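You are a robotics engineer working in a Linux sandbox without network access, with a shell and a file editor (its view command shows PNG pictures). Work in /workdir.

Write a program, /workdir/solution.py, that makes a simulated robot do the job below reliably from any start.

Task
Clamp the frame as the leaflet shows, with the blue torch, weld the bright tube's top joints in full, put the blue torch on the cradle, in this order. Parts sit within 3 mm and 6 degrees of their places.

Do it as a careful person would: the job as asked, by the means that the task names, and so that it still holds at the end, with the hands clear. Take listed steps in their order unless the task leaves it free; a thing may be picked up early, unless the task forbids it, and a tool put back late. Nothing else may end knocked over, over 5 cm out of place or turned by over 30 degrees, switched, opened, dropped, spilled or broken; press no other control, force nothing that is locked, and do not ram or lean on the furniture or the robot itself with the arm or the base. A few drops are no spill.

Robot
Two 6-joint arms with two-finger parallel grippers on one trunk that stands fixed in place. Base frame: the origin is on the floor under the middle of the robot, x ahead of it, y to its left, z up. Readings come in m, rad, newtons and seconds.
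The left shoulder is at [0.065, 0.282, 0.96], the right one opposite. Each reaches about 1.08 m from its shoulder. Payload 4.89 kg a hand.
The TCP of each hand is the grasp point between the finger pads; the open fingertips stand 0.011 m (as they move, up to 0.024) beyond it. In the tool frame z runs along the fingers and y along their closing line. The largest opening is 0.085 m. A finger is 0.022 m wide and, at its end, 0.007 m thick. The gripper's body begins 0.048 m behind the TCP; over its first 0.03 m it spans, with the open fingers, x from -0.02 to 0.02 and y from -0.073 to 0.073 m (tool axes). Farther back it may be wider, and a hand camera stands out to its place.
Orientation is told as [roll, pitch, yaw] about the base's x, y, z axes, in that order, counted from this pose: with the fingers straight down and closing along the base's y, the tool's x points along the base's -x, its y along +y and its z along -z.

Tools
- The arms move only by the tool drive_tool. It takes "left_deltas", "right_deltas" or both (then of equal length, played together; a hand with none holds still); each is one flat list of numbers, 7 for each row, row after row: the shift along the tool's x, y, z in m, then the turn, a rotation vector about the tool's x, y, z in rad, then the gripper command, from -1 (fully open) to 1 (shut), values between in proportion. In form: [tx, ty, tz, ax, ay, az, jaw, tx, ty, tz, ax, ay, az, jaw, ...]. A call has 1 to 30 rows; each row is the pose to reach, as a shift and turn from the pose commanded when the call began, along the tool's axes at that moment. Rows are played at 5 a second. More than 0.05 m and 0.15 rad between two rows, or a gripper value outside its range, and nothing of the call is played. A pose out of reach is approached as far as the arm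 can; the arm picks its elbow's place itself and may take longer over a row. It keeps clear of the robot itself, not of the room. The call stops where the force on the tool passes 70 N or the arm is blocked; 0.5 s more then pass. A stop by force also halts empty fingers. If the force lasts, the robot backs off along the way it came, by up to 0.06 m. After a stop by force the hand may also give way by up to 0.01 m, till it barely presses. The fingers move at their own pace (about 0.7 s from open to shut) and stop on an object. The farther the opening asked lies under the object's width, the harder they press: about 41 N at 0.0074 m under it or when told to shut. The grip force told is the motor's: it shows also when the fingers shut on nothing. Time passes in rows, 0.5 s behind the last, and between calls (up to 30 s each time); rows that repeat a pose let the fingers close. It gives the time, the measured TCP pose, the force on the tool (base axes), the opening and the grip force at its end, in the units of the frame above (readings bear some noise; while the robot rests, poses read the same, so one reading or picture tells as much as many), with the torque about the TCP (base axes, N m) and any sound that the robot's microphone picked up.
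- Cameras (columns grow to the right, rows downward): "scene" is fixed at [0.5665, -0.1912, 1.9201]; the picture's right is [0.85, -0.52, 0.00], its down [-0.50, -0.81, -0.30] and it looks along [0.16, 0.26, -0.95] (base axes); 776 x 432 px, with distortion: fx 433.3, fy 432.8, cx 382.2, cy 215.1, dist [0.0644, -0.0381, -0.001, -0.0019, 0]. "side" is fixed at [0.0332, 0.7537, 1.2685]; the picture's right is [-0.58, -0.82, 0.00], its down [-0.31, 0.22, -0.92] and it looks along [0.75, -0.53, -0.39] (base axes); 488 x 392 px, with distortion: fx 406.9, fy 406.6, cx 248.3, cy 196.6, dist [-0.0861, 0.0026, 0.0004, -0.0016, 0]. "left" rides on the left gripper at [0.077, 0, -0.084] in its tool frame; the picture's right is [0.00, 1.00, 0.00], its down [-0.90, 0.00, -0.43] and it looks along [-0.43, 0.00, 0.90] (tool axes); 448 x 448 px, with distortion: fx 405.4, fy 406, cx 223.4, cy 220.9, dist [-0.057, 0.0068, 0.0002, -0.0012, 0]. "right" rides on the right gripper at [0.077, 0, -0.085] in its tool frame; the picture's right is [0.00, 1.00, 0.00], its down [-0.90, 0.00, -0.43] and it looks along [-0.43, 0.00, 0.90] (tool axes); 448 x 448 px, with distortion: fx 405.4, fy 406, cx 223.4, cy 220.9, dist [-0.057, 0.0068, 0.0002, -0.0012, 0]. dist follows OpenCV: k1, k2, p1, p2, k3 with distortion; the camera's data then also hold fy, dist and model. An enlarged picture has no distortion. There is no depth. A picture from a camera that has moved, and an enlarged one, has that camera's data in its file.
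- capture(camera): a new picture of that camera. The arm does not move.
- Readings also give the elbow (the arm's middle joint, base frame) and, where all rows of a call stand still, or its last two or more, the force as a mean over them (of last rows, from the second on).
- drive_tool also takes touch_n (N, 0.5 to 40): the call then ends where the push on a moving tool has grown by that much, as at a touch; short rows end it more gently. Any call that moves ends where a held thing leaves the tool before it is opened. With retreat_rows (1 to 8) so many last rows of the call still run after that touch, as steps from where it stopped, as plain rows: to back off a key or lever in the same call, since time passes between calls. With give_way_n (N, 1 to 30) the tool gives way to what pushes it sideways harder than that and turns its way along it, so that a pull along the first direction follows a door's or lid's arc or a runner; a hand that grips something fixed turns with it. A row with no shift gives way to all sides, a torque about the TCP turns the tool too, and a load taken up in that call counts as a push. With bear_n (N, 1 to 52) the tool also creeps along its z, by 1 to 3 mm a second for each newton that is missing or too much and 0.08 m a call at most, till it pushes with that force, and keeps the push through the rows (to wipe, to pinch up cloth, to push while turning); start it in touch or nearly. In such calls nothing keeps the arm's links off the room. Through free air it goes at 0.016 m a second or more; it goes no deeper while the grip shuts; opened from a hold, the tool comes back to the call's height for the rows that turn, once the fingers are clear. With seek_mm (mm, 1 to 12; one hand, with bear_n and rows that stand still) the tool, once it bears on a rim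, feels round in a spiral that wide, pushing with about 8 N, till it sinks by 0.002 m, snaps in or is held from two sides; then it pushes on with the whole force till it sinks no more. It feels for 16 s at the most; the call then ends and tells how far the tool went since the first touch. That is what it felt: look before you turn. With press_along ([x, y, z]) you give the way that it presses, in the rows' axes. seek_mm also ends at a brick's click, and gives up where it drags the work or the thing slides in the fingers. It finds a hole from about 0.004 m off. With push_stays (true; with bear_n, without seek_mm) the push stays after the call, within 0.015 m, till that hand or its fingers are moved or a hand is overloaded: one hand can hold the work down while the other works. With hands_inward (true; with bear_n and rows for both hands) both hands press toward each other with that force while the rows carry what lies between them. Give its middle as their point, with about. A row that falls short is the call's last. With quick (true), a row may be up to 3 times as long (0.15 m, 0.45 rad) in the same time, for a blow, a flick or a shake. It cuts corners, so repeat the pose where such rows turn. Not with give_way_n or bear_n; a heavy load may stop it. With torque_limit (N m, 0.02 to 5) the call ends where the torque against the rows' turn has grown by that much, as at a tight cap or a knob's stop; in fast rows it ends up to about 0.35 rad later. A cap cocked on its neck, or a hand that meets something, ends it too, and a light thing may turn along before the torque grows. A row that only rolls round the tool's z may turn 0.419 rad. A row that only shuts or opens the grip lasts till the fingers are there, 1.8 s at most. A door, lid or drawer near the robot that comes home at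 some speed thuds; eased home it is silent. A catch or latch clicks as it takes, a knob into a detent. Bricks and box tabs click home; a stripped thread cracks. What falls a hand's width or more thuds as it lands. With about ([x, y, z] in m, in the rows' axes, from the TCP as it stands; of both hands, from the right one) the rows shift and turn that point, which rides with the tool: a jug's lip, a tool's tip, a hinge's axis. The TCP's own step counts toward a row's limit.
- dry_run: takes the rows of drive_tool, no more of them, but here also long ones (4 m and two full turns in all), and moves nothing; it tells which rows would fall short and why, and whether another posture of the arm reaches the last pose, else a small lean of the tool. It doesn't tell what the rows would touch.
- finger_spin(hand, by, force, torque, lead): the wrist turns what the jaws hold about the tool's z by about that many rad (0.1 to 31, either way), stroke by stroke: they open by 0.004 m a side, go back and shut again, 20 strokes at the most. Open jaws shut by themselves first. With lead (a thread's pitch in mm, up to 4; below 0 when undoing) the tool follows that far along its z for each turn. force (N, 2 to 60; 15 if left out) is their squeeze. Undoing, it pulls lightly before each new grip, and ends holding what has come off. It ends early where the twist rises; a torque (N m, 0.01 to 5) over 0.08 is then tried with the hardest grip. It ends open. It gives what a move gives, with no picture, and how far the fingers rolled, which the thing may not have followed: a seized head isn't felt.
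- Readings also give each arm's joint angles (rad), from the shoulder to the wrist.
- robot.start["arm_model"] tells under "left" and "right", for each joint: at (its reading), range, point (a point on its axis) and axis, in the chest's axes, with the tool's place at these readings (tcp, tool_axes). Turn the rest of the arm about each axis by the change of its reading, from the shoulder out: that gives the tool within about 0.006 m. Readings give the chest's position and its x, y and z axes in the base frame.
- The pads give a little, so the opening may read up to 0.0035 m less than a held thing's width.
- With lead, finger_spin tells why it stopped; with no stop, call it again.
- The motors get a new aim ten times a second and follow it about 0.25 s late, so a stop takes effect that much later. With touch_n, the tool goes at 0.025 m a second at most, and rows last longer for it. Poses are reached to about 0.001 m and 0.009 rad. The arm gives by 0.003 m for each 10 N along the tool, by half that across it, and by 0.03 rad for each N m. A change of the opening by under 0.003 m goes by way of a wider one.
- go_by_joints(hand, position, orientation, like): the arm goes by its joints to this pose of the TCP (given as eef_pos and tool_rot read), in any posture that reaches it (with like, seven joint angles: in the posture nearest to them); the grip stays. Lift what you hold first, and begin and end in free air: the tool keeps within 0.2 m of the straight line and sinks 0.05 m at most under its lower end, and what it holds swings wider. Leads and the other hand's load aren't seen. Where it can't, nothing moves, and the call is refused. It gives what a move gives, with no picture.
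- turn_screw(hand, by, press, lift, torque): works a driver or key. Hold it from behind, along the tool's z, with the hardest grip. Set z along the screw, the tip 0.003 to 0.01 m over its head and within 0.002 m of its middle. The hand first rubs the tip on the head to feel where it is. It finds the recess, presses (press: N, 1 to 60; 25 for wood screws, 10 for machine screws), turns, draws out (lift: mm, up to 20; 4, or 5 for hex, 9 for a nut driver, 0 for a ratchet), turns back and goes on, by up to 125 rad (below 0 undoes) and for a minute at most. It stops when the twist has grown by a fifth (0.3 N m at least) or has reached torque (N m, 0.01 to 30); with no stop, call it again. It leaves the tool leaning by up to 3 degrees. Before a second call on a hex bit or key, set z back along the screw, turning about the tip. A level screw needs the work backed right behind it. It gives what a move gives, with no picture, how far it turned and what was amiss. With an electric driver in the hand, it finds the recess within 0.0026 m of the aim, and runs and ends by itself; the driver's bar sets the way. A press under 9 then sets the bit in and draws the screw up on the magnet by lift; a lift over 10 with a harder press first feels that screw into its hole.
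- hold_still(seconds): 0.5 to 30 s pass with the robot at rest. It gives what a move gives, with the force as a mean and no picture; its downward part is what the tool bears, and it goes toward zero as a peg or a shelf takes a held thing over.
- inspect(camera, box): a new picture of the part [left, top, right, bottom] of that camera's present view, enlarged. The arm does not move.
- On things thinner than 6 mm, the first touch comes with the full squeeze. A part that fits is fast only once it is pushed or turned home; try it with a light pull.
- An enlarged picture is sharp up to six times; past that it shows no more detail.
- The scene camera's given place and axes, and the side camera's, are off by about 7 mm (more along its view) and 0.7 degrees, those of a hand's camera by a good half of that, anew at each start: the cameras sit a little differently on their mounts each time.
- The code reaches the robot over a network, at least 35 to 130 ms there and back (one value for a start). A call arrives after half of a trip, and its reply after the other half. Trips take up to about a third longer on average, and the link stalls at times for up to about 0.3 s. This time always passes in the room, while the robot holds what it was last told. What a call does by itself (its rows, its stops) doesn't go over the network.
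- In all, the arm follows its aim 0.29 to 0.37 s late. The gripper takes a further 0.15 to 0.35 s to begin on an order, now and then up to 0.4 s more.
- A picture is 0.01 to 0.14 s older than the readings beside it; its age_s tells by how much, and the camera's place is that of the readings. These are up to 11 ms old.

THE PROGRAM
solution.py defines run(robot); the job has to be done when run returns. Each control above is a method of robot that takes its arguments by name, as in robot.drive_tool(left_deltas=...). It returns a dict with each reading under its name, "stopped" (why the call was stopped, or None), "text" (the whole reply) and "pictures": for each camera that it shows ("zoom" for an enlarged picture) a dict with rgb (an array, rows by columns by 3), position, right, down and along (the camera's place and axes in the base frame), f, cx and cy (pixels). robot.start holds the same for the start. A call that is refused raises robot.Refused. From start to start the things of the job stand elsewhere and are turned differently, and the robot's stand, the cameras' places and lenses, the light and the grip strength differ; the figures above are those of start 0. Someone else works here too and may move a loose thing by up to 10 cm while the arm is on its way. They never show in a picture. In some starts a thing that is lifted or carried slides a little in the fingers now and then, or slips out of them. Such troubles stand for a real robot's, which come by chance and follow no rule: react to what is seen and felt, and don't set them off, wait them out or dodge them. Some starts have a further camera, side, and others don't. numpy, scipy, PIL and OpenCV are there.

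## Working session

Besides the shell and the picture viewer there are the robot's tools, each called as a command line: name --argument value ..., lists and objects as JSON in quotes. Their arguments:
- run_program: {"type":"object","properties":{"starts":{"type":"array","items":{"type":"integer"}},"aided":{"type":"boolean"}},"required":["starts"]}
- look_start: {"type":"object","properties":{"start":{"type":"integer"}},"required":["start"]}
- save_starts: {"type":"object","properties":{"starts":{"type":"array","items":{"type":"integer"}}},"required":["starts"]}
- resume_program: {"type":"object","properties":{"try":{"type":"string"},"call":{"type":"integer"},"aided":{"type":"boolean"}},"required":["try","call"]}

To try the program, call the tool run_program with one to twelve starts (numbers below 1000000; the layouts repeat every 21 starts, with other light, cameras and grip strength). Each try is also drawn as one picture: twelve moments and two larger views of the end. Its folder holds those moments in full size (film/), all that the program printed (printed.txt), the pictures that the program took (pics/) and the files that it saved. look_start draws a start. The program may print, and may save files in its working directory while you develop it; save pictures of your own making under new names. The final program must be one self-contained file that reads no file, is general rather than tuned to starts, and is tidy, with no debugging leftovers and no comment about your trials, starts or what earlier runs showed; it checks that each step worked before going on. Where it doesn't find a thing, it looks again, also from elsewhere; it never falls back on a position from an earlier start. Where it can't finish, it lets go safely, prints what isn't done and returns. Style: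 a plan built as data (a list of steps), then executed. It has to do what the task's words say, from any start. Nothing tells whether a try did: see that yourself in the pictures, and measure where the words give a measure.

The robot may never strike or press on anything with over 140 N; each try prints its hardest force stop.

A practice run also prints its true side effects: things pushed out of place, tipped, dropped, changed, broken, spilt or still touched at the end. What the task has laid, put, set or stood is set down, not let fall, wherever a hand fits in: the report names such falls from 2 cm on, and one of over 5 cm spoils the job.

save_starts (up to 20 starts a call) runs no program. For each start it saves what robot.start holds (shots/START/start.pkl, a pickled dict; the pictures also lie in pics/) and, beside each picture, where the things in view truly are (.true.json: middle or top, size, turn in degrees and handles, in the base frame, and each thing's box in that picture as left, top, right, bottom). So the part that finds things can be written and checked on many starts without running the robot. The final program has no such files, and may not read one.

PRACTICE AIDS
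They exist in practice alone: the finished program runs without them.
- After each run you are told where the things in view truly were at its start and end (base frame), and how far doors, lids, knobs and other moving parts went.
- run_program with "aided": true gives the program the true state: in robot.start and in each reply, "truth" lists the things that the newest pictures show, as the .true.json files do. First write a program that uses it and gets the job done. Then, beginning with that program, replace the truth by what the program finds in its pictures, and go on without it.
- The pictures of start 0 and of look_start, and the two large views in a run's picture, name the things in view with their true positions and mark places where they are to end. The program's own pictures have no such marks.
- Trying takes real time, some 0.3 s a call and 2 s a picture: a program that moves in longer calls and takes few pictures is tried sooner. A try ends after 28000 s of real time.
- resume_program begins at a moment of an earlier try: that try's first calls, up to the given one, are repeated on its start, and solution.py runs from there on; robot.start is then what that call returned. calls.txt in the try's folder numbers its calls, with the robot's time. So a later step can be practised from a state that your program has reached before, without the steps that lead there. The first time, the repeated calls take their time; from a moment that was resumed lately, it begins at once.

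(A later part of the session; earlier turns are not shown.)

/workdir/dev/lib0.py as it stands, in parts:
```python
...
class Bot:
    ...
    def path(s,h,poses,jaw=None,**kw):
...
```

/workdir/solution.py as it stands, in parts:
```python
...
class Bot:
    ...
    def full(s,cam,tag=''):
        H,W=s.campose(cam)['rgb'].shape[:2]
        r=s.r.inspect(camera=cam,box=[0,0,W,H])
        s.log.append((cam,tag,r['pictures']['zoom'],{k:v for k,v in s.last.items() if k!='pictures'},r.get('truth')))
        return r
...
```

```bash
mkdir -p /workdir/src && cd /workdir && cat > src/p1_geom.py <<'E'
"""Clamp an H frame in its fixture, weld the tube's top joints and put the torch back.

Lengths are in mm and angles in degrees. A pose is a 4 x 4 matrix in the robot's base frame unless
said otherwise. The bench frame has its origin in the middle of the fixture plate's top, x toward the
leaflet and y along the plate. A box is a pose whose columns are scaled to its half sizes.
"""
import itertools
from dataclasses import dataclass
from functools import cached_property

import cv2
import numpy as np
from numpy.linalg import inv, norm
from scipy.optimize import least_squares
from scipy.spatial import ConvexHull
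from scipy.spatial.transform import Rotation


class Setback(Exception):
    """An attempt at a step did not work."""


# ---------------------------------------------------------------------------------------- geometry

def shift(x=0.0, y=0.0, z=0.0):
    pose = np.eye(4)
    pose[:3, 3] = x, y, z
    return pose


def turn(axis, degrees):
    pose = np.eye(4)
    pose[:3, :3] = Rotation.from_euler(axis, degrees, degrees=True).as_matrix()
    return pose


def twist(six):
    """The pose of a shift and a rotation vector."""
    pose = shift(*six[:3])
    pose[:3, :3] = Rotation.from_rotvec(six[3:], degrees=True).as_matrix()
    return pose


def untwist(pose):
    return np.r_[pose[:3, 3], Rotation.from_matrix(pose[:3, :3]).as_rotvec(degrees=True)]


def apart(a, b):
    """Distance and angle between two poses."""
    six = untwist(inv(a) @ b)
    return norm(six[:3]), norm(six[3:])


def unit(vectors):
    return vectors / np.maximum(norm(vectors, axis=-1, keepdims=True), 1e-9)


def frame(origin, z, x):
    """Poses with the given z axis and their x axis as near to x as can be."""
    origin, z, x = np.broadcast_arrays(origin, unit(np.asarray(z, float)), x)
    y = unit(np.cross(z, x))
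    pose = np.zeros(origin.shape[:-1] + (4, 4))
    pose[..., :3, :] = np.stack([np.cross(y, z), y, z, origin], axis=-1)
    pose[..., 3, 3] = 1
    return pose


def apply(pose, points):
    return np.asarray(points, float) @ pose[:3, :3].T + pose[:3, 3]


def straight(start, goal, step, angle=7.0):
    """Evenly spaced poses after start, up to goal."""
    six = untwist(inv(start) @ goal)
    count = int(np.ceil(max(norm(six[:3]) / step, norm(six[3:]) / angle, 1)))
    return [start @ twist(six * k / count) for k in range(1, count + 1)]


def box(x0, x1, y0, y1, z0, z1):
    centre = shift((x0 + x1) / 2, (y0 + y1) / 2, (z0 + z1) / 2)
    return centre @ np.diag([abs(x1 - x0) / 2, abs(y1 - y0) / 2, abs(z1 - z0) / 2, 1])


def rod(start, end, radius, extra=0.0):
    """Square boxes from start to end, reaching past both by extra."""
    start, end = np.asarray(start, float), np.asarray(end, float)
    boxes = frame((start + end) / 2, end - start, np.array([0.001, 0.002, 1.0]))
    boxes[..., :3, :2] *= radius
    boxes[..., :3, 2] *= norm(end - start, axis=-1, keepdims=True) / 2 + extra
    return boxes


def grown(boxes, margin):
    boxes = boxes.copy()
    boxes[..., :3, :3] *= 1 + margin / norm(boxes[..., :3, :3], axis=-2, keepdims=True)
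    return boxes


def clearance(moving, fixed, enough=25.0):
    """For each set of moving boxes, the least gap to the fixed ones along a separating axis."""
    def extent(boxes):
        return np.abs(boxes[..., :3, :3]).sum(-1)

    least = np.full(len(moving), enough)
    centres, spans = moving[..., :3, 3], extent(moving) + enough
    for other in fixed:
        near = np.nonzero((np.abs(centres - other[:3, 3]) < spans + extent(other)).all(-1))
        if not len(near[0]):
            continue
        edges, other_edges = moving[near][:, :3, :3], other[:3, :3]
        own = unit(edges.transpose(0, 2, 1))
        theirs = np.broadcast_to(unit(other_edges.T), own.shape)
        crossed = np.cross(own[:, :, None], theirs[:, None]).reshape(-1, 9, 3)
        crossed = np.where(norm(crossed, axis=-1, keepdims=True) > 1e-3, unit(crossed), own[:, :1])
        axes = np.concatenate([own, theirs, crossed], axis=1)
        between = np.abs(axes @ (centres[near] - other[:3, 3])[..., None])[..., 0]
        gaps = between - np.abs(axes @ edges).sum(-1) - np.abs(axes @ other_edges).sum(-1)
        np.minimum.at(least, near[0], gaps.max(1))
    return least


def hidden(eye, points, boxes):
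    """Which points have one of the boxes between them and the eye."""
    local = inv(boxes)
    origin = (local[:, :3, :3] @ eye + local[:, :3, 3])[:, None]
    rays = (points - eye) @ local[:, :3, :3].transpose(0, 2, 1) + 1e-12
    low, high = (-1 - origin) / rays, (1 - origin) / rays
    enter, leave = np.minimum(low, high).max(-1), np.maximum(low, high).min(-1)
    return ((enter < leave) & (enter < 1) & (leave > 0)).any(0)


class Shape:
    """A body made of convex pieces, with points along its edges for fitting it to pictures."""

    def __init__(self, pieces, colour, spacing=1.5):
        self.pieces = [np.asarray(piece, float) for piece in pieces]
        self.colour = colour
        self.corners = np.concatenate(self.pieces)
        self.middle = (self.corners.min(0) + self.corners.max(0)) / 2
        self.radius = norm(self.corners - self.middle, axis=1).max()
        hulls = [ConvexHull(piece) for piece in self.pieces]
        self.planes = [np.unique(hull.equations.round(6), axis=0) for hull in hulls]
        edges = [edge for hull in hulls for edge in self._edges(hull)]
        samples = []
        for start, end, one, other in edges:
            runs = int(np.ceil(norm(end - start) / (spacing * RUN)))
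            for run in ((np.arange(runs * RUN) + 0.5) / (runs * RUN)).reshape(runs, RUN):
                points, along = start + run[:, None] * (end - start), unit(end - start)
                if not self._seamless(points.mean(0), along, one):
                    samples.append((points, along, one, other, norm(end - start) / runs))
        self.runs, self.along, self.one, self.other, self.lengths = map(np.array, zip(*samples))

    @staticmethod
    def _edges(hull):
        for face, neighbours in enumerate(hull.neighbors):
            for neighbour in neighbours[neighbours > face]:
                one, other = hull.equations[[face, neighbour], :3]
                if one @ other < 0.999:
                    ends = np.intersect1d(hull.simplices[face], hull.simplices[neighbour])
                    yield *hull.points[ends], one, other

    def _seamless(self, point, along, normal):
        """Whether an edge is buried in the body or lies flush in a face."""
        angles = np.radians(np.arange(5, 360, 10))[:, None]
        ring = point + 0.2 * (np.cos(angles) * normal + np.sin(angles) * np.cross(along, normal))
        inside = np.any([(ring @ p[:, :3].T + p[:, 3] < 0).all(1) for p in self.planes], axis=0).sum()
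        return inside == len(ring) or abs(inside - len(ring) / 2) <= 1

    def _met(self, eye, points, until):
        """Whether the rays from the eye to the points meet the body before that share of the way."""
        met = np.zeros(len(points), bool)
        for planes in self.planes:
            slope = (points - eye) @ planes[:, :3].T + 1e-12
            reach = -(planes[:, :3] @ eye + planes[:, 3]) / slope
            enter = np.where(slope < 0, reach, -np.inf).max(1)
            met |= enter < np.minimum(np.where(slope > 0, reach, np.inf).min(1), until)
        return met

    def visible(self, eye):
        """The runs of edge points seen from the eye, their outward ways and which are on the outline."""
        middles = self.runs.mean(1)
        sight = unit(eye - middles)
        one, other = (self.one * sight).sum(1) > 0, (self.other * sight).sum(1) > 0
        sharp = (self.one * self.other).sum(1) < 0.9 - 0.3 * (len(self.pieces) == 1)
        keep = np.nonzero((one != other) | (one & other & sharp))[0]
        keep = keep[~self._met(eye, middles[keep] + 0.6 * sight[keep], 1)]
        outward = unit(np.cross(self.along[keep], sight[keep]))
        outward *= np.sign((outward * (self.one + self.other)[keep]).sum(1, keepdims=True) + 1e-9)
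        return keep, outward, ~self._met(eye, middles[keep] + 0.4 * outward, np.inf)


RUN = 5  # edge points that are matched together


def prism(axis, start, end, section):
    """Corners of a section drawn along an axis; the section gives the other two axes in order."""
    return np.array([np.insert(np.array(corner, float), axis, at) for at in (start, end) for corner in section])


def rounded(width, height, radius, facets=3):
    """Corners of a centred rectangle with round corners."""
    return [(sx * (width / 2 - radius + radius * np.cos(a)), sy * (height / 2 - radius + radius * np.sin(a)))
            for sx in (-1, 1) for sy in (-1, 1) for a in np.linspace(0, np.pi / 2, facets + 1)]


def cone(start, end, first, last, sides=12):
    """Corners of a round piece that tapers from one radius to another."""
    axes = frame(np.zeros(3), np.subtract(end, start), np.array([0.3, 1.0, 0.2]))
    angles = np.linspace(0, 2 * np.pi, sides, endpoint=False)[:, None]
    ring = np.cos(angles) * axes[:3, 0] + np.sin(angles) * axes[:3, 1]
    return np.concatenate([start + first * ring, end + last * ring])
E
cat > src/p2_things.py <<'E'


# ------------------------------------------------------------------------------------------ things

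HANDS = ("left", "right")
SIDE = {"left": 1, "right": -1}
OTHER = {"left": "right", "right": "left"}
FULL_OPENING = 85.0
CAMERA_MOUNT = shift(77, 0, -84.3) @ turn("z", 90) @ turn("x", -25.5)


def fingertip(opening):
    """How far the fingertips stand beyond the TCP."""
    return np.sqrt(57 ** 2 - (opening / 2 - 6) ** 2) - 31.5


def hand_boxes(narrow, wide=None):
    """The room that a hand takes while its fingers go between two openings; the fingers come first."""
    wide = narrow if wide is None else wide
    tip, back, inner, outer = fingertip(narrow), fingertip(wide), narrow / 2, wide / 2
    fingers = [box(-half, half, side * inner, side * (outer + thick), back - top, tip - bottom)
               for half, thick, top, bottom in ((11, 7, 38, 0), (11, 13, 40, 5.5), (15, 34, 60, 36))
               for side in (-1, 1)]
    body = [box(-20, 20, -43, 43, -100, -40), box(-17, 17, -outer - 36, outer + 36, -62, back - 56),
            box(-20, 20, -73, 73, -98, -56), box(-42, 42, -28, 28, -200, -97), box(-28, 28, -42, 42, -200, -97),
            box(-60, -30, -20, 20, -126, -79), box(59, 101, -19, 19, -119, -77), box(30, 80, -19, 19, -130, -97),
            box(-48, 48, -48, 48, -295, -190)]
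    return np.array(fingers + body)


@dataclass(eq=False)
class Kind:
    """A sort of loose part: its looks, its room, the ways to hold it and the ways it lies."""
    name: str
    shape: Shape
    boxes: np.ndarray
    grasps: list        # (width, tool poses in the part's frame, their costs)
    rests: list         # poses on a level surface at z = 0, the most useful first
    symmetries: list


def pinches(width, centre, closing, depths, cost):
    """Grasps from all round the closing axis, with the fingertips some way past a centre."""
    poses = [shift(*centre) @ closing @ turn("y", lean) @ turn("z", flip) @ shift(z=depth - fingertip(width))
             for lean in range(0, 360, 10) for flip in (0, 180) for depth in depths]
    costs = [cost + 0.12 * (depths[0] - depth) for _ in range(72) for depth in depths]
    return width, np.array(poses), np.array(costs)


def make_nest():
    """The nest's origin is between its pins under its floor, with x toward its closed end."""
    wall = [(13.1, 6), (18.1, 6), (18.1, 20), (15.8, 20), (13.1, 16)]
    pieces = [prism(2, 0, 6, itertools.product((-19.8, 25.7), (-18.1, 18.1))),
              prism(0, -19.8, 25.7, wall), prism(0, -19.8, 25.7, [(-y, z) for y, z in wall]),
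              prism(1, -13.1, 13.1, [(y + 7.6, z) for y, z in wall])]
    boxes = [box(-19.8, 25.7, -18.1, 18.1, 0, 20), box(-17.4, 17.4, -4.9, 4.9, -11, 0)]
    across, lengthwise = np.eye(4), turn("z", 90)
    grasps = [pinches(36.2, (x, 0, 10), across, (7, 4, 1, -2), cost) for x, cost in ((3, 0), (-7, 0.7), (13, 0.7))]
    grasps.append(pinches(45.5, (3, 0, 7), lengthwise, (9, 5.5), 2.0))
    grasps += [pinches(5.0, (0, y, 15), across, (6, 3), 4.0) for y in (-15.6, 15.6)]
    grasps += [pinches(20.0, (3, y, 10), turn("x", 90), (4, 1), 1.5) for y in (-11, 11)]
    rests = [shift(z=11), shift(z=25.7) @ turn("y", 90)] + [shift(z=18.1) @ turn("x", a) for a in (90, -90)]
    return Kind("nest", Shape(pieces, "yellow"), np.array(boxes), grasps, rests, [np.eye(4)])


def make_bar(name, length):
    """A square tube with its origin in its middle and x along it."""
    offsets = [x for x in (0, 12, 22, 32, 48, 64, 80) if x < length / 2 - 12]
    grasps = [pinches(25.0, (x, 0, 0), np.eye(4), (7, 4, 1, -2), (x / 30) ** 2)
              for x in offsets + [-x for x in offsets[1:]]]
    symmetries = [turn("z", yaw) @ turn("x", roll) for yaw in (0, 180) for roll in (0, 90, 180, 270)]
    return Kind(name, Shape([prism(0, -length / 2, length / 2, rounded(25, 25, 2.5))], None, 2.0),
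                np.array([box(-length / 2, length / 2, -12.5, 12.5, -12.5, 12.5)]), grasps,
                [shift(z=12.5)], symmetries)


NEST, BEAM, TUBE = make_nest(), make_bar("beam", 190), make_bar("tube", 123)
NEST_PINS = [cone((x, 0, 0), (x, 0, -11), 4.9, 4.9) for x in (-12.5, 12.5)]

# The fixture and its surroundings, in the bench frame.
TABLE_Z, TABLE_FRONT = -32.0, -225.0
HOLES = np.array([(x, y, 0) for x in (-87.5, -62.5, 62.5, 87.5) for y in (-75, -25, 25, 75)], float)
TUBE_X, TOP_FACE_Z = 25.0, 31.0
TABLE = box(TABLE_FRONT, 600, -750, 750, -80, TABLE_Z)
PLATE = box(-112, 112, -170, 170, TABLE_Z, 0)
RACK = box(-191, -147, -175, 175, TABLE_Z, -20)
EARTH_LEAD = [(142, -115, 2), (190, -115, -22), (245, -190, -26), (265, -260, -26), (330, -295, 0)]
FITTINGS = np.array(
    [box(x - 7, x + 7, y - 7, y + 7, 0, 6) for x in (-91, 91) for y in (-147, 147)]
    + [box(TUBE_X - 18, TUBE_X + 18, y - 6, y + 6, 0, 20) for y in (-40, 40)]
    + [box(92, 144, -127, -103, -2, 10)] + [rod(a, b, 8) for a, b in zip(EARTH_LEAD, EARTH_LEAD[1:])])
BACKDROP = np.array([box(280, 500, -240, 60, TABLE_Z, 200), box(290, 600, -490, -240, TABLE_Z, 260)])
TORCH_LEAD = np.array([box(55, 130, -700, -500, TABLE_Z, 75), box(130, 360, -720, -370, TABLE_Z, 40)])

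# A toggle clamp. A lever's frame has its origin in the pivot and z along the handle.
CLAMP_X, LEVER_OPEN, LEVER_SHUT = -28.0, 62.0, 2.0      # the lever's lean from upright
LEVER = Shape([prism(2, 62, 118, rounded(13, 19, 6))], "red")


def lever_pose(side, lean):
    return shift(CLAMP_X, side * 149, 27) @ turn("z", 90 - 90 * side) @ turn("x", -lean)


def clamp_boxes(side, lean):
    """Boxes of a clamp in the bench frame; the lever's handle comes last."""
    mount = shift(CLAMP_X) @ turn("z", 90 - 90 * side)
    lowered = 80 * (LEVER_OPEN - lean) / (LEVER_OPEN - LEVER_SHUT)
    arm = mount @ shift(0, 127, 53) @ turn("x", 10 + lowered)
    return np.array([mount @ box(-22, 22, 113, 164, 0, 8), mount @ box(-15, 15, 113, 164, 0, 62),
                     arm @ box(-10, 10, -9, 9, 0, 71), arm @ box(-9, 9, -26, 28, 42, 62),
                     lever_pose(side, lean) @ box(-14, 14, -20, 12, 0, 62),
                     lever_pose(side, lean) @ box(-7, 7, -10, 10, 62, 119)])


# The torch. Its frame lies on the handle's axis, with x toward the nozzle and z toward the trigger.
CRADLE_PLACE = shift(80, -370, 58) @ turn("z", 90)      # the torch at rest, in the bench frame
CRADLE = np.array([box(-108, 62, -30, 30, -90, -84)]
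                  + [box(x - 6, x + 6, -half, half, low, high) for x in (38, -84)
                     for half, low, high in ((24, -84, -17), (31, -17, 12))])
TORCH_BOXES = np.array([box(-102, 56, -17, 17, -17, 17), box(12, 45, -8, 8, 17, 28), box(-137, -102, -11, 11, -11, 11),
                        box(56, 102, -7, 7, -7, 7), rod((100, 0, 0), (152, 0, -69), 9)])
E
cat > src/p3_plan.py <<'E'


# ---------------------------------------------------------------------------------------- planning

REACH, ROLL_LIMIT, MAX_LEAN = 810.0, 170.0, 62.0
UP = np.array([0.0, 0.0, 1.0])


class Posture:
    """Where an arm's joints stand for tool poses, with the elbow up."""

    def __init__(self, hand, shoulder, tools):
        self.side, self.shoulder, self.fingers = SIDE[hand], shoulder, tools[..., :3, 2]
        self.wrist = tools[..., :3, 3] - 242 * self.fingers
        out = self.wrist - shoulder
        offset = np.arcsin(134 / np.maximum(norm(out[..., :2], axis=-1), 135))
        heading = np.arctan2(out[..., 1], out[..., 0]) + self.side * offset
        self.across = np.stack([-np.sin(heading), np.cos(heading), 0 * heading], axis=-1)
        self.neutral = unit(np.cross(self.across, self.fingers))
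        self.knuckle = self.wrist + 100 * self.neutral
        self.forearm_end = self.knuckle + self.side * 134 * self.across
        self.stretch = norm(self.forearm_end - shoulder, axis=-1)
        self.roll = np.degrees(np.arctan2(-(self.neutral * tools[..., :3, 1]).sum(-1),
                                          (self.neutral * tools[..., :3, 0]).sum(-1)))

    def possible(self, spare=0.0):
        return ((self.stretch < REACH - spare) & (self.stretch > 280) & (np.abs(self.roll) < ROLL_LIMIT - spare)
                & (np.abs((self.fingers * self.across).sum(-1)) < 0.93))

    def boxes(self):
        length = np.minimum(self.stretch, 816)[..., None]
        way = unit(self.forearm_end - self.shoulder)
        along = (425 ** 2 - 392 ** 2 + length ** 2) / (2 * length)
        elbow = self.shoulder + along * way + np.sqrt(425 ** 2 - along ** 2) * np.cross(way, self.across)
        inner = -self.side * 138 * self.across
        return np.stack([rod(self.shoulder + inner, elbow + inner, 60, 60), rod(elbow, self.forearm_end, 50, 50),
                         rod(self.forearm_end, self.knuckle, 45, 45), rod(self.knuckle, self.wrist, 45, 45)], axis=-3)


@dataclass(eq=False)
class Part:
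    kind: Kind
    pose: np.ndarray
    doubt: float = 0.0

    @property
    def centre(self):
        return apply(self.pose, self.kind.shape.middle)

    def boxes(self):
        return self.pose @ grown(self.kind.boxes, self.doubt)


@dataclass
class Transfer:
    """One hand's way of taking a part from where it lies to a target."""
    cost: float
    hand: str
    grasp: np.ndarray
    width: float
    opening: float
    source: np.ndarray
    target: np.ndarray
    final: bool = True


class Cell:
    """What is known of the work place, and the planning of moves in it."""

    def __init__(self, shoulders):
        self.shoulders = shoulders
        self.bench = np.eye(4)
        self.leaflet = np.zeros((0, 4, 4))
        self.levers = {1: LEVER_OPEN, -1: LEVER_OPEN}
        self.loose, self.fitted = [], []
        self.cradle = self.torch = None
        self.tools = {}

    def posture(self, hand, tools):
        return Posture(hand, self.shoulders[hand], np.asarray(tools))

    def arm_boxes(self, hand):
        tool = self.tools[hand]
        return np.concatenate([tool @ hand_boxes(0, FULL_OPENING), self.posture(hand, tool).boxes()])

    def clamps(self):
        return self.bench @ np.concatenate([clamp_boxes(side, lean) for side, lean in self.levers.items()])

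    def obstacles(self, but=None):
        boxes = [self.bench @ np.array([TABLE, PLATE, RACK, *FITTINGS, *BACKDROP, *TORCH_LEAD]), self.clamps(),
                 self.leaflet, self.cradle @ CRADLE]
        if self.torch is not None:
            boxes.append(self.torch @ TORCH_BOXES)
        return np.concatenate(boxes + [part.boxes() for part in self.loose + self.fitted if part is not but])

    def room(self, hand, tools, boxes, obstacles, spare=0.0):
        """Clearance of boxes that ride on the tool, and of the arm; minus infinity where out of reach."""
        tools = np.asarray(tools)
        room = np.full(len(tools), -np.inf)
        reached = self.posture(hand, tools).possible(spare)
        if reached.any():
            moving = np.concatenate([tools[reached, None] @ boxes, self.posture(hand, tools[reached]).boxes()], axis=1)
            room[reached] = clearance(moving, obstacles)
        return room

    # Free moves. A state is a position, the fingers' direction and the wrist's roll.

    def state(self, hand, tool):
        return np.r_[tool[:3, 3], tool[:3, 2], self.posture(hand, tool).roll]

    def tools_at(self, hand, states):
        fingers, roll = unit(states[:, 3:6]), np.radians(states[:, 6:])
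        neutral = self.posture(hand, frame(states[:, :3], fingers, np.array([1.0, 0.01, 0.02]))).neutral
        return frame(states[:, :3], fingers, np.cos(roll) * neutral + np.sin(roll) * np.cross(fingers, neutral))

    def pulled_in(self, hand, state):
        """The state, moved toward the shoulder till it is within reach."""
        state = state.copy()
        for _ in range(12):
            if self.posture(hand, self.tools_at(hand, state[None])).stretch[0] < REACH - 4:
                break
            state[:2] += 10 * unit(self.shoulders[hand][:2] - state[:2])
        return state

    def leg(self, hand, start, end, step):
        turning = np.degrees(norm(end[3:6] - start[3:6])) + abs(end[6] - start[6]) + norm(end[:2] - start[:2]) / 12
        count = int(np.ceil(max(norm(end[:3] - start[:3]) / step, turning / (step / 6.5), 1)))
        return self.tools_at(hand, np.linspace(start, end, count + 1)[1:])

    def route(self, hand, start, goal, boxes, obstacles, load=None):
        """States along a free way between two tool poses. A load is kept low and over the table."""
        first, last = self.state(hand, start), self.state(hand, goal)
        needed = min(14, *self.room(hand, [start, goal], boxes, obstacles, -4)) - 1.5
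        ways = [[first, last]]
        swerves = [(0, 0)] + [(r * np.cos(a), r * np.sin(a)) for r in (70, 150) for a in np.arange(8) * np.pi / 4]
        for rise, swerve, bend in itertools.product((0, 30, 60, 100, 150, 220), swerves, (0.5, 0.0, 1.0)):
            middle = np.r_[(first + last)[:3] / 2, (first + bend * (last - first))[3:]]
            vias = np.array([first, middle, last])
            vias[1, :2] += swerve
            vias[:, 2] = max(first[2], last[2]) + rise
            ways.append([first, *vias, last])

        def effort(way):
            points = np.array(way)[:, :3]
            return norm(np.diff(points, axis=0), axis=1).sum() + (0 if load is None else 2) * points[:, 2].max()

        for way in sorted(ways, key=effort):
            way = [first] + [self.pulled_in(hand, via) for via in way[1:-1]] + [last]
            way = [first] + [b for a, b in zip(way, way[1:]) if norm(b - a) > 1e-6]
            if len(way) == 1:
                return way
            if all(self.leg_free(hand, a, b, boxes, obstacles, needed, load) for a, b in zip(way, way[1:])):
                return way
        return None

    def leg_free(self, hand, start, end, boxes, obstacles, needed, load):
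        tools = self.leg(hand, start, end, 16)
        if load is not None:
            depth = (inv(self.bench) @ tools @ load)[:, 0, 3]
            if depth.min() < min(TABLE_FRONT + 30, depth[0] - 1) and depth.min() < depth[-1] - 1:
                return False
            if depth[-1] < min(TABLE_FRONT + 30, depth[0] - 1):
                return False
        return (self.posture(hand, tools).possible(-4).all()
                and self.room(hand, tools, boxes, obstacles, -4).min() >= needed)

    def way_out(self, hand, tool, boxes, obstacles):
        """Tool poses that lead out of a tight place in straight lines, or None."""
        back = -tool[:3, 2]
        ways = [[length * way] for length in (45, 80) for way in (UP, back, unit(back + UP))]
        for length, angle in itertools.product((45, 90, 140), np.radians(np.arange(0, 360, 30))):
            aside = length * np.array([np.cos(angle), np.sin(angle), 0])
            ways += [[aside, aside + 45 * UP], [aside]]
        needed = min(4, self.room(hand, [tool], boxes, obstacles, -4)[0] - 0.3)
        for wanted in (12, 6):
            ends = self.room(hand, [shift(*way[-1]) @ tool for way in ways], boxes, obstacles)
            for way in itertools.compress(ways, ends > wanted):
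                stops = [tool] + [shift(*offset) @ tool for offset in way]
                poses = [pose for a, b in zip(stops, stops[1:]) for pose in straight(a, b, 6)]
                if self.room(hand, poses, boxes, obstacles, -4).min() >= needed:
                    return stops[1:]
        return None

    # Grasps.

    def grasp_costs(self, hand, part, pose, plays):
        """For each of the kind's grasps with the part at a pose: its cost, and the opening that has room."""
        obstacles = self.obstacles(but=part)
        costs, openings = [], []
        for width, grasps, _ in part.kind.grasps:
            tools = pose @ grasps
            lean = np.degrees(np.arccos(np.clip(-tools[:, 2, 2], -1, 1)))
            cost, opening = np.full(len(tools), np.inf), np.zeros(len(tools))
            raised = self.posture(hand, shift(z=30) @ tools)
            tried = np.nonzero((lean <= MAX_LEAN) & raised.possible(3))[0]
            tried = tried[clearance(grasps[tried, None] @ hand_boxes(width)[6:], part.kind.boxes) > 2]
            for rank, play in enumerate(plays):
                wide = width + min(play, 12 if width < 10 else play)
                room = self.room(hand, tools[tried], hand_boxes(width, wide), obstacles, 3)
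                total = np.where(room > 1.2, (lean[tried] / 40) ** 2 + 0.3 * np.maximum(4 - room, 0) + 0.8 * rank, np.inf)
                opening[tried] = np.where(total < cost[tried], wide, opening[tried])
                cost[tried] = np.minimum(total, cost[tried])
            costs.append(cost)
            openings.append(opening)
        return np.concatenate(costs), np.concatenate(openings)

    def transfers(self, hand, part, source, targets, picks=None):
        """All ways for a hand to take a part from source to one of the targets, the best first."""
        grasps = np.concatenate([poses for _, poses, _ in part.kind.grasps])
        widths = np.concatenate([np.full(len(poses), width) for width, poses, _ in part.kind.grasps])
        own = np.concatenate([costs for _, _, costs in part.kind.grasps])
        pick, openings = picks or self.grasp_costs(hand, part, source, PICK_PLAYS)
        found = []
        for target in targets if np.isfinite(pick).any() else []:
            total = own + pick + self.grasp_costs(hand, part, target, (RELEASE_PLAY,))[0]
            total += np.abs(self.posture(hand, source @ grasps).roll - self.posture(hand, target @ grasps).roll) / 400
            found += [Transfer(total[k], hand, grasps[k], widths[k], openings[k], source, target)
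                      for k in np.nonzero(np.isfinite(total))[0]]
        return sorted(found, key=lambda transfer: transfer.cost)

    def pick_ways(self, part, transfer):
        """The way in to a grasp and the way out with the part, or None."""
        obstacles, tool = self.obstacles(but=part), transfer.source @ transfer.grasp
        held = np.concatenate([hand_boxes(transfer.width), inv(transfer.grasp) @ part.kind.boxes])
        lifted = shift(z=FIRST_LIFT) @ tool
        if self.room(transfer.hand, [lifted], held, obstacles)[0] < 0.5:
            return None
        around = np.concatenate([obstacles, transfer.source @ part.kind.boxes])
        way_in = self.way_out(transfer.hand, tool, hand_boxes(transfer.opening), around)
        way_out = way_in and self.way_out(transfer.hand, lifted, held, obstacles)
        return way_out and (way_in[::-1], [lifted] + way_out)

    def feasible(self, part, transfer):
        ways = self.pick_ways(part, transfer)
        if not ways:
            return False
        obstacles, tool = self.obstacles(but=part), transfer.target @ transfer.grasp
        held = np.concatenate([hand_boxes(transfer.width), inv(transfer.grasp) @ part.kind.boxes])
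        above = shift(z=HOVER) @ tool
        descent = straight(tool, above, 6)
        return (self.room(transfer.hand, descent, hand_boxes(transfer.width), obstacles).min() > 1
                and self.room(transfer.hand, [above], held, obstacles)[0] > 3
                and self.route(transfer.hand, ways[1][-1], above, held, obstacles, inv(transfer.grasp)) is not None)

    def best(self, part, transfers, limit=np.inf):
        return next((t for t in transfers[:14] if t.cost < limit and self.feasible(part, t)), None)

    def resting_places(self, part, rest, goal):
        """Poses in which a part can be put down for another grasp, with their cost."""
        spots = [(-12, 0, 0)] + [(x, y, TABLE_Z) for x in range(-150, 101, 50) for y in range(-480, 521, 40)]
        poses = np.array([self.bench @ shift(*spot) @ turn("z", yaw) @ rest for spot in spots for yaw in range(0, 360, 30)])
        others = self.obstacles(but=part)
        surfaces = self.bench @ np.array([TABLE, PLATE])
        room = np.minimum(clearance(poses[:, None] @ part.kind.boxes, others[2:], 45),
                          np.where(poses[:, 2, 3] < self.bench[2, 3], clearance(poses[:, None] @ part.kind.boxes, surfaces[1:], 45), 45))
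        inside = (inv(self.bench) @ poses[:, None] @ part.kind.boxes)[:, :, 0]
        safe = (inside[..., 3] - np.abs(inside[..., :3]).sum(-1)).min(1) > TABLE_FRONT + 30
        cost = (norm(poses[:, :3, 3] - part.centre, axis=1) + norm(poses[:, :3, 3] - goal[:3, 3], axis=1)) / 300 - room / 45
        keep = np.nonzero((room > 14) & safe)[0]
        return [(cost[k], poses[k]) for k in keep[np.argsort(cost[keep], kind="stable")]]

    def next_transfer(self, part, goal):
        """The best move of a part: to its goal, or else to a place from which it can get there."""
        source = max((part.pose @ s for s in part.kind.symmetries), key=lambda pose: pose[2, 2])
        goals = [goal @ s for s in part.kind.symmetries if s[2, 2] > 0.9]
        picks = {hand: self.grasp_costs(hand, part, source, PICK_PLAYS) for hand in HANDS}

        def options(start, targets, known=None):
            return sorted((t for hand in HANDS for t in self.transfers(hand, part, start, targets, known and known[hand])),
                          key=lambda transfer: transfer.cost)

        direct = self.best(part, options(source, goals, picks))
        if direct and direct.cost < REGRASP_COST:
            return direct
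        for rank, rest in enumerate(part.kind.rests):
            found = []
            for cost, place in self.resting_places(part, rest, goal)[:72]:
                first = options(source, [place], picks)
                second = options(place, goals) if first and rank == 0 else []
                if first and (second or rank):
                    found.append((cost + first[0].cost + (second[0].cost if second else 0), first, second))
                if len(found) >= 10:
                    break
            for _, first, second in sorted(found, key=lambda entry: entry[0]):
                step = self.best(part, first)
                then = step and second and self.best(part, second)
                if step and (then or rank):
                    if direct and (rank or direct.cost < step.cost + then.cost + 1.5):
                        return direct
                    step.final = False
                    return step
        return direct


PICK_PLAYS, RELEASE_PLAY = (16.0, 9.0, 6.0), 6.0      # by how much the fingers stand wider than a part
FIRST_LIFT, HOVER, REGRASP_COST = 16.0, 42.0, 5.0
E
cat > build.sh <<'E'
#!/bin/bash
# usage: build.sh [extra files appended]
cd /workdir; cat src/p[0-9]_*.py "$@" > solution.py
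E
chmod +x build.sh
cat > dev/t_plan.py <<'E'
import glob,json,time,sys
for f in sorted(glob.glob('src/p[1-3]_*.py')): exec(compile(open(f).read(),f,'exec'))
np.set_printoptions(precision=1,suppress=True,linewidth=200)
cy=[.1,.05,-.05,0,-.05,.05,.1,0,.05,.1]
def layout(s):
    seen={}
    for f in glob.glob(f'shots/{s}/pics/*.true.json'):
        for t in json.load(open(f))['things']:
            if t['name'] in('yellow nest','dark beam','bright tube'): seen[(t['name'],tuple(t['centre']))]=t
    c=Cell({'left':np.array([60,420,960.]),'right':np.array([60,-420,960.])})
    c.bench=shift(895 if s==2 else 845,cy[s]*1000,772); c.cradle=c.torch=c.bench@CRADLE_PLACE
    c.leaflet=np.array([c.bench@box(240,500,0,480,-32,300)])
    for (n,p),t in sorted(seen.items()):
        T=shift(*np.array(p)*1000)
        if n=='yellow nest':
            T=T@(turn('y',-t['tilt']) if t['tilt']>20 else np.eye(4))@turn('z',t['yaw']-90)@shift(-2.95,0,-4.5); k=NEST
        else: T=T@shift(z=0.5)@turn('z',t['yaw']); k=BEAM if n=='dark beam' else TUBE
        c.loose.append(Part(k,T,1.0))
    return c
GOALS=[(NEST,shift(75,75)),(NEST,shift(75,-75)),(NEST,shift(-75,75)@turn('z',180)),(NEST,shift(-75,-75)@turn('z',180)),(BEAM,shift(0,-75,18.5)),(BEAM,shift(0,75,18.5)),(TUBE,shift(25,0,18.5)@turn('z',90))]
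if __name__=='__main__':
  for s in map(int,sys.argv[1:]):
    c=layout(s); print('== start',s)
    for kind,g in GOALS:
        goal=c.bench@g
        part=min((p for p in c.loose if p.kind is kind),key=lambda p:norm(p.centre-goal[:3,3]))
        for k in range(4):
            t0=time.time(); t=c.next_transfer(part,goal)
            if t is None: print(kind.name,'NONE',apply(inv(c.bench),part.centre),round(time.time()-t0,1)); break
            A,B=t.source@t.grasp,t.target@t.grasp
            print(kind.name,apply(inv(c.bench),part.centre),'->',apply(inv(c.bench),t.target[:3,3]),t.hand,'final' if t.final else 'STAGE','cost %.1f w %.0f/%.0f'%(t.cost,t.width,t.opening),'tip',apply(t.grasp,[0,0,fingertip(t.width)]),'lean %.0f %.0f'%(np.degrees(np.arccos(-A[2,2]-1e-9*np.sign(-A[2,2]))),np.degrees(np.arccos(min(1,-B[2,2])))),'roll %.0f %.0f'%(c.posture(t.hand,A).roll,c.posture(t.hand,B).roll),'%.1fs'%(time.time()-t0))
            part.pose=t.target
            if t.final: break
        part.pose=goal; part.doubt=0; c.loose.remove(part); c.fitted.append(part)
E
time python3 dev/t_plan.py 0 1 2
```

```text
Traceback (most recent call last):
  File "/workdir/dev/t_plan.py", line 2, in <module>
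    for f in sorted(glob.glob('src/p[1-3]_*.py')): exec(compile(open(f).read(),f,'exec'))
                                                   ~~~~^^^^^^^^^^^^^^^^^^^^^^^^^^^^^^^^^^
  File "src/p2_things.py", line 77, in <module>
    NEST, BEAM, TUBE = make_nest(), make_bar("beam", 190), make_bar("tube", 123)
                       ~~~~~~~~~^^
  File "src/p2_things.py", line 63, in make_nest
    return Kind("nest", Shape(pieces, "yellow"), np.array(boxes), grasps, rests, [np.eye(4)])
                        ~~~~~^^^^^^^^^^^^^^^^^^
  File "src/p1_geom.py", line 141, in __init__
    hulls = [ConvexHull(piece) for piece in self.pieces]
             ~~~~~~~~~~^^^^^^^
  File "scipy/spatial/_qhull.pyx", line 2492, in scipy.spatial._qhull.ConvexHull.__init__
  File "scipy/spatial/_qhull.pyx", line 356, in scipy.spatial._qhull._Qhull.__init__
scipy.spatial._qhull.QhullError: QH6154 Qhull precision error: Initial simplex is flat (facet 1 is coplanar with the interior point)

While executing:  | qhull i Qt
Options selected for Qhull 2020.2.r 2020/08/31:
  run-id 1832195596  incidence  Qtriangulate  _pre-merge  _zero-centrum
  _max-width 46  Error-roundoff 3.5e-14  _one-merge 2.5e-13
  _near-inside 1.2e-12  Visible-distance 7e-14  U-max-coplanar 7e-14
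  Width-outside 1.4e-13  _wide-facet 4.2e-13  _maxoutside 2.8e-13

The input to qhull appears to be less than 3 dimensional, or a
computation has overflowed.

Qhull could not construct a clearly convex simplex from points:
- p3(v4):    26    18     0
- p1(v3):   -20    18     0
- p2(v2):    26   -18     0
- p0(v1):   -20   -18     0

The center point is coplanar with a facet, or a vertex is coplanar
with a neighboring facet.  The maximum round off error for
computing distances is 3.5e-14.  The center point, facets and distances
to the center point are as follows:

center point     2.95        0        0

facet p1 p2 p0 distance=    0
facet p3 p2 p0 distance=    0
facet p3 p1 p0 distance=    0
facet p3 p1 p2 distance=    0

These points either have a maximum or minimum x-coordinate, or
they maximize the determinant for k coordinates.  Trial points
are first selected from points that maximize a coordinate.

The min and max coordinates for each dimension are:
  0:     -19.8      25.7  difference= 45.5
  1:     -18.1      18.1  difference= 36.2
  2:         0         0  difference=    0

If the input should be full dimensional, you have several options that
may determine an initial simplex:
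  - use 'QJ'  to joggle the input and make it full dimensional
  - use 'QbB' to scale the points to the unit cube
  - use 'QR0' to randomly rotate the input for different maximum points
  - use 'Qs'  to search all points for the initial simplex
  - use 'En'  to specify a maximum roundoff error less than 3.5e-14.
  - trace execution with 'T3' to see the determinant for each point.

If the input is lower dimensional:
  - use 'QJ' to joggle the input and make it full dimensional
  - use 'Qbk:0Bk:0' to delete coordinate k from the input.  You should
    pick the coordinate with the least range.  The hull will have the
    correct topology.
  - determine the flat containing the points, rotate the points
    into a coordinate plane, and delete the other coordinates.
  - add one or more points to make the input full dimensional.


real	0m1.938s
user	0m1.366s
sys	0m0.293s
```

```bash
cd /workdir && sed -i 's/prism(2, 0, 6, itertools.product((-19.8, 25.7), (-18.1, 18.1)))/prism(2, 0, 6, list(itertools.product((-19.8, 25.7), (-18.1, 18.1))))/' src/p2_things.py && time python3 dev/t_plan.py 0 1 2
```

```text
Still running in the background as job /tmp/bash_jobs.1000/60da1c483e9c (pid 1790).
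```

```bash
cd /workdir; kill -- -$(cat /tmp/bash_jobs.1000/60da1c483e9c/pid); cat /tmp/bash_jobs.1000/60da1c483e9c/stdout; cat > dev/t_prof.py <<'E'
import sys; sys.argv=['x']; sys.path.insert(0,'dev')
from t_plan import *
import cProfile,pstats
c=layout(0); goal=c.bench@GOALS[0][1]
part=min((p for p in c.loose if p.kind is NEST),key=lambda p:norm(p.centre-goal[:3,3]))
pr=cProfile.Profile(); pr.enable()
for h in HANDS:
    t0=time.time(); pk=c.grasp_costs(h,part,part.pose,PICK_PLAYS); print(h,np.isfinite(pk[0]).sum(),len(pk[0]),time.time()-t0)
    t0=time.time(); ts=c.transfers(h,part,part.pose,[goal],pk); print(len(ts),time.time()-t0,[round(t.cost,2) for t in ts[:5]],flush=True)
    if ts:
        t0=time.time(); print(c.pick_ways(part,ts[0]) is not None,time.time()-t0,flush=True)
        t0=time.time(); print(c.feasible(part,ts[0]),time.time()-t0,flush=True)
pr.disable(); pstats.Stats(pr).sort_stats('cumtime').print_stats(14)
E
timeout 200 python3 dev/t_prof.py
```

```text
left 165 1584 0.45572471618652344
2 0.16382455825805664 [np.float64(3.6), np.float64(3.64)]
True 0.10977935791015625
True 3.8892481327056885
right 130 1584 0.30028414726257324
0 0.07497835159301758 []
         1180883 function calls (1180875 primitive calls) in 4.994 seconds

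   Ordered by: cumulative time
   List reduced from 168 to 14 due to restriction <14>

   ncalls  tottime  percall  cumtime  percall filename:lineno(function)
        1    0.000    0.000    3.889    3.889 src/p3_plan.py:233(feasible)
        1    0.015    0.015    3.757    3.757 src/p3_plan.py:130(route)
      304    0.056    0.000    3.565    0.012 src/p3_plan.py:96(room)
       98    0.001    0.000    3.092    0.032 {built-in method builtins.all}
      321    0.003    0.000    3.092    0.010 src/p3_plan.py:152(<genexpr>)
      223    0.019    0.000    3.089    0.014 src/p3_plan.py:156(leg_free)
      316    0.954    0.003    2.512    0.008 src/p1_geom.py:99(clearance)
     2182    0.082    0.000    1.091    0.001 src/p1_geom.py:58(frame)
        4    0.015    0.004    0.987    0.247 src/p3_plan.py:186(grasp_costs)
      523    0.026    0.000    0.865    0.002 src/p3_plan.py:111(tools_at)
      284    0.025    0.000    0.761    0.003 src/p3_plan.py:30(boxes)
    54342    0.746    0.000    0.746    0.000 {method 'reduce' of 'numpy.ufunc' objects}
```

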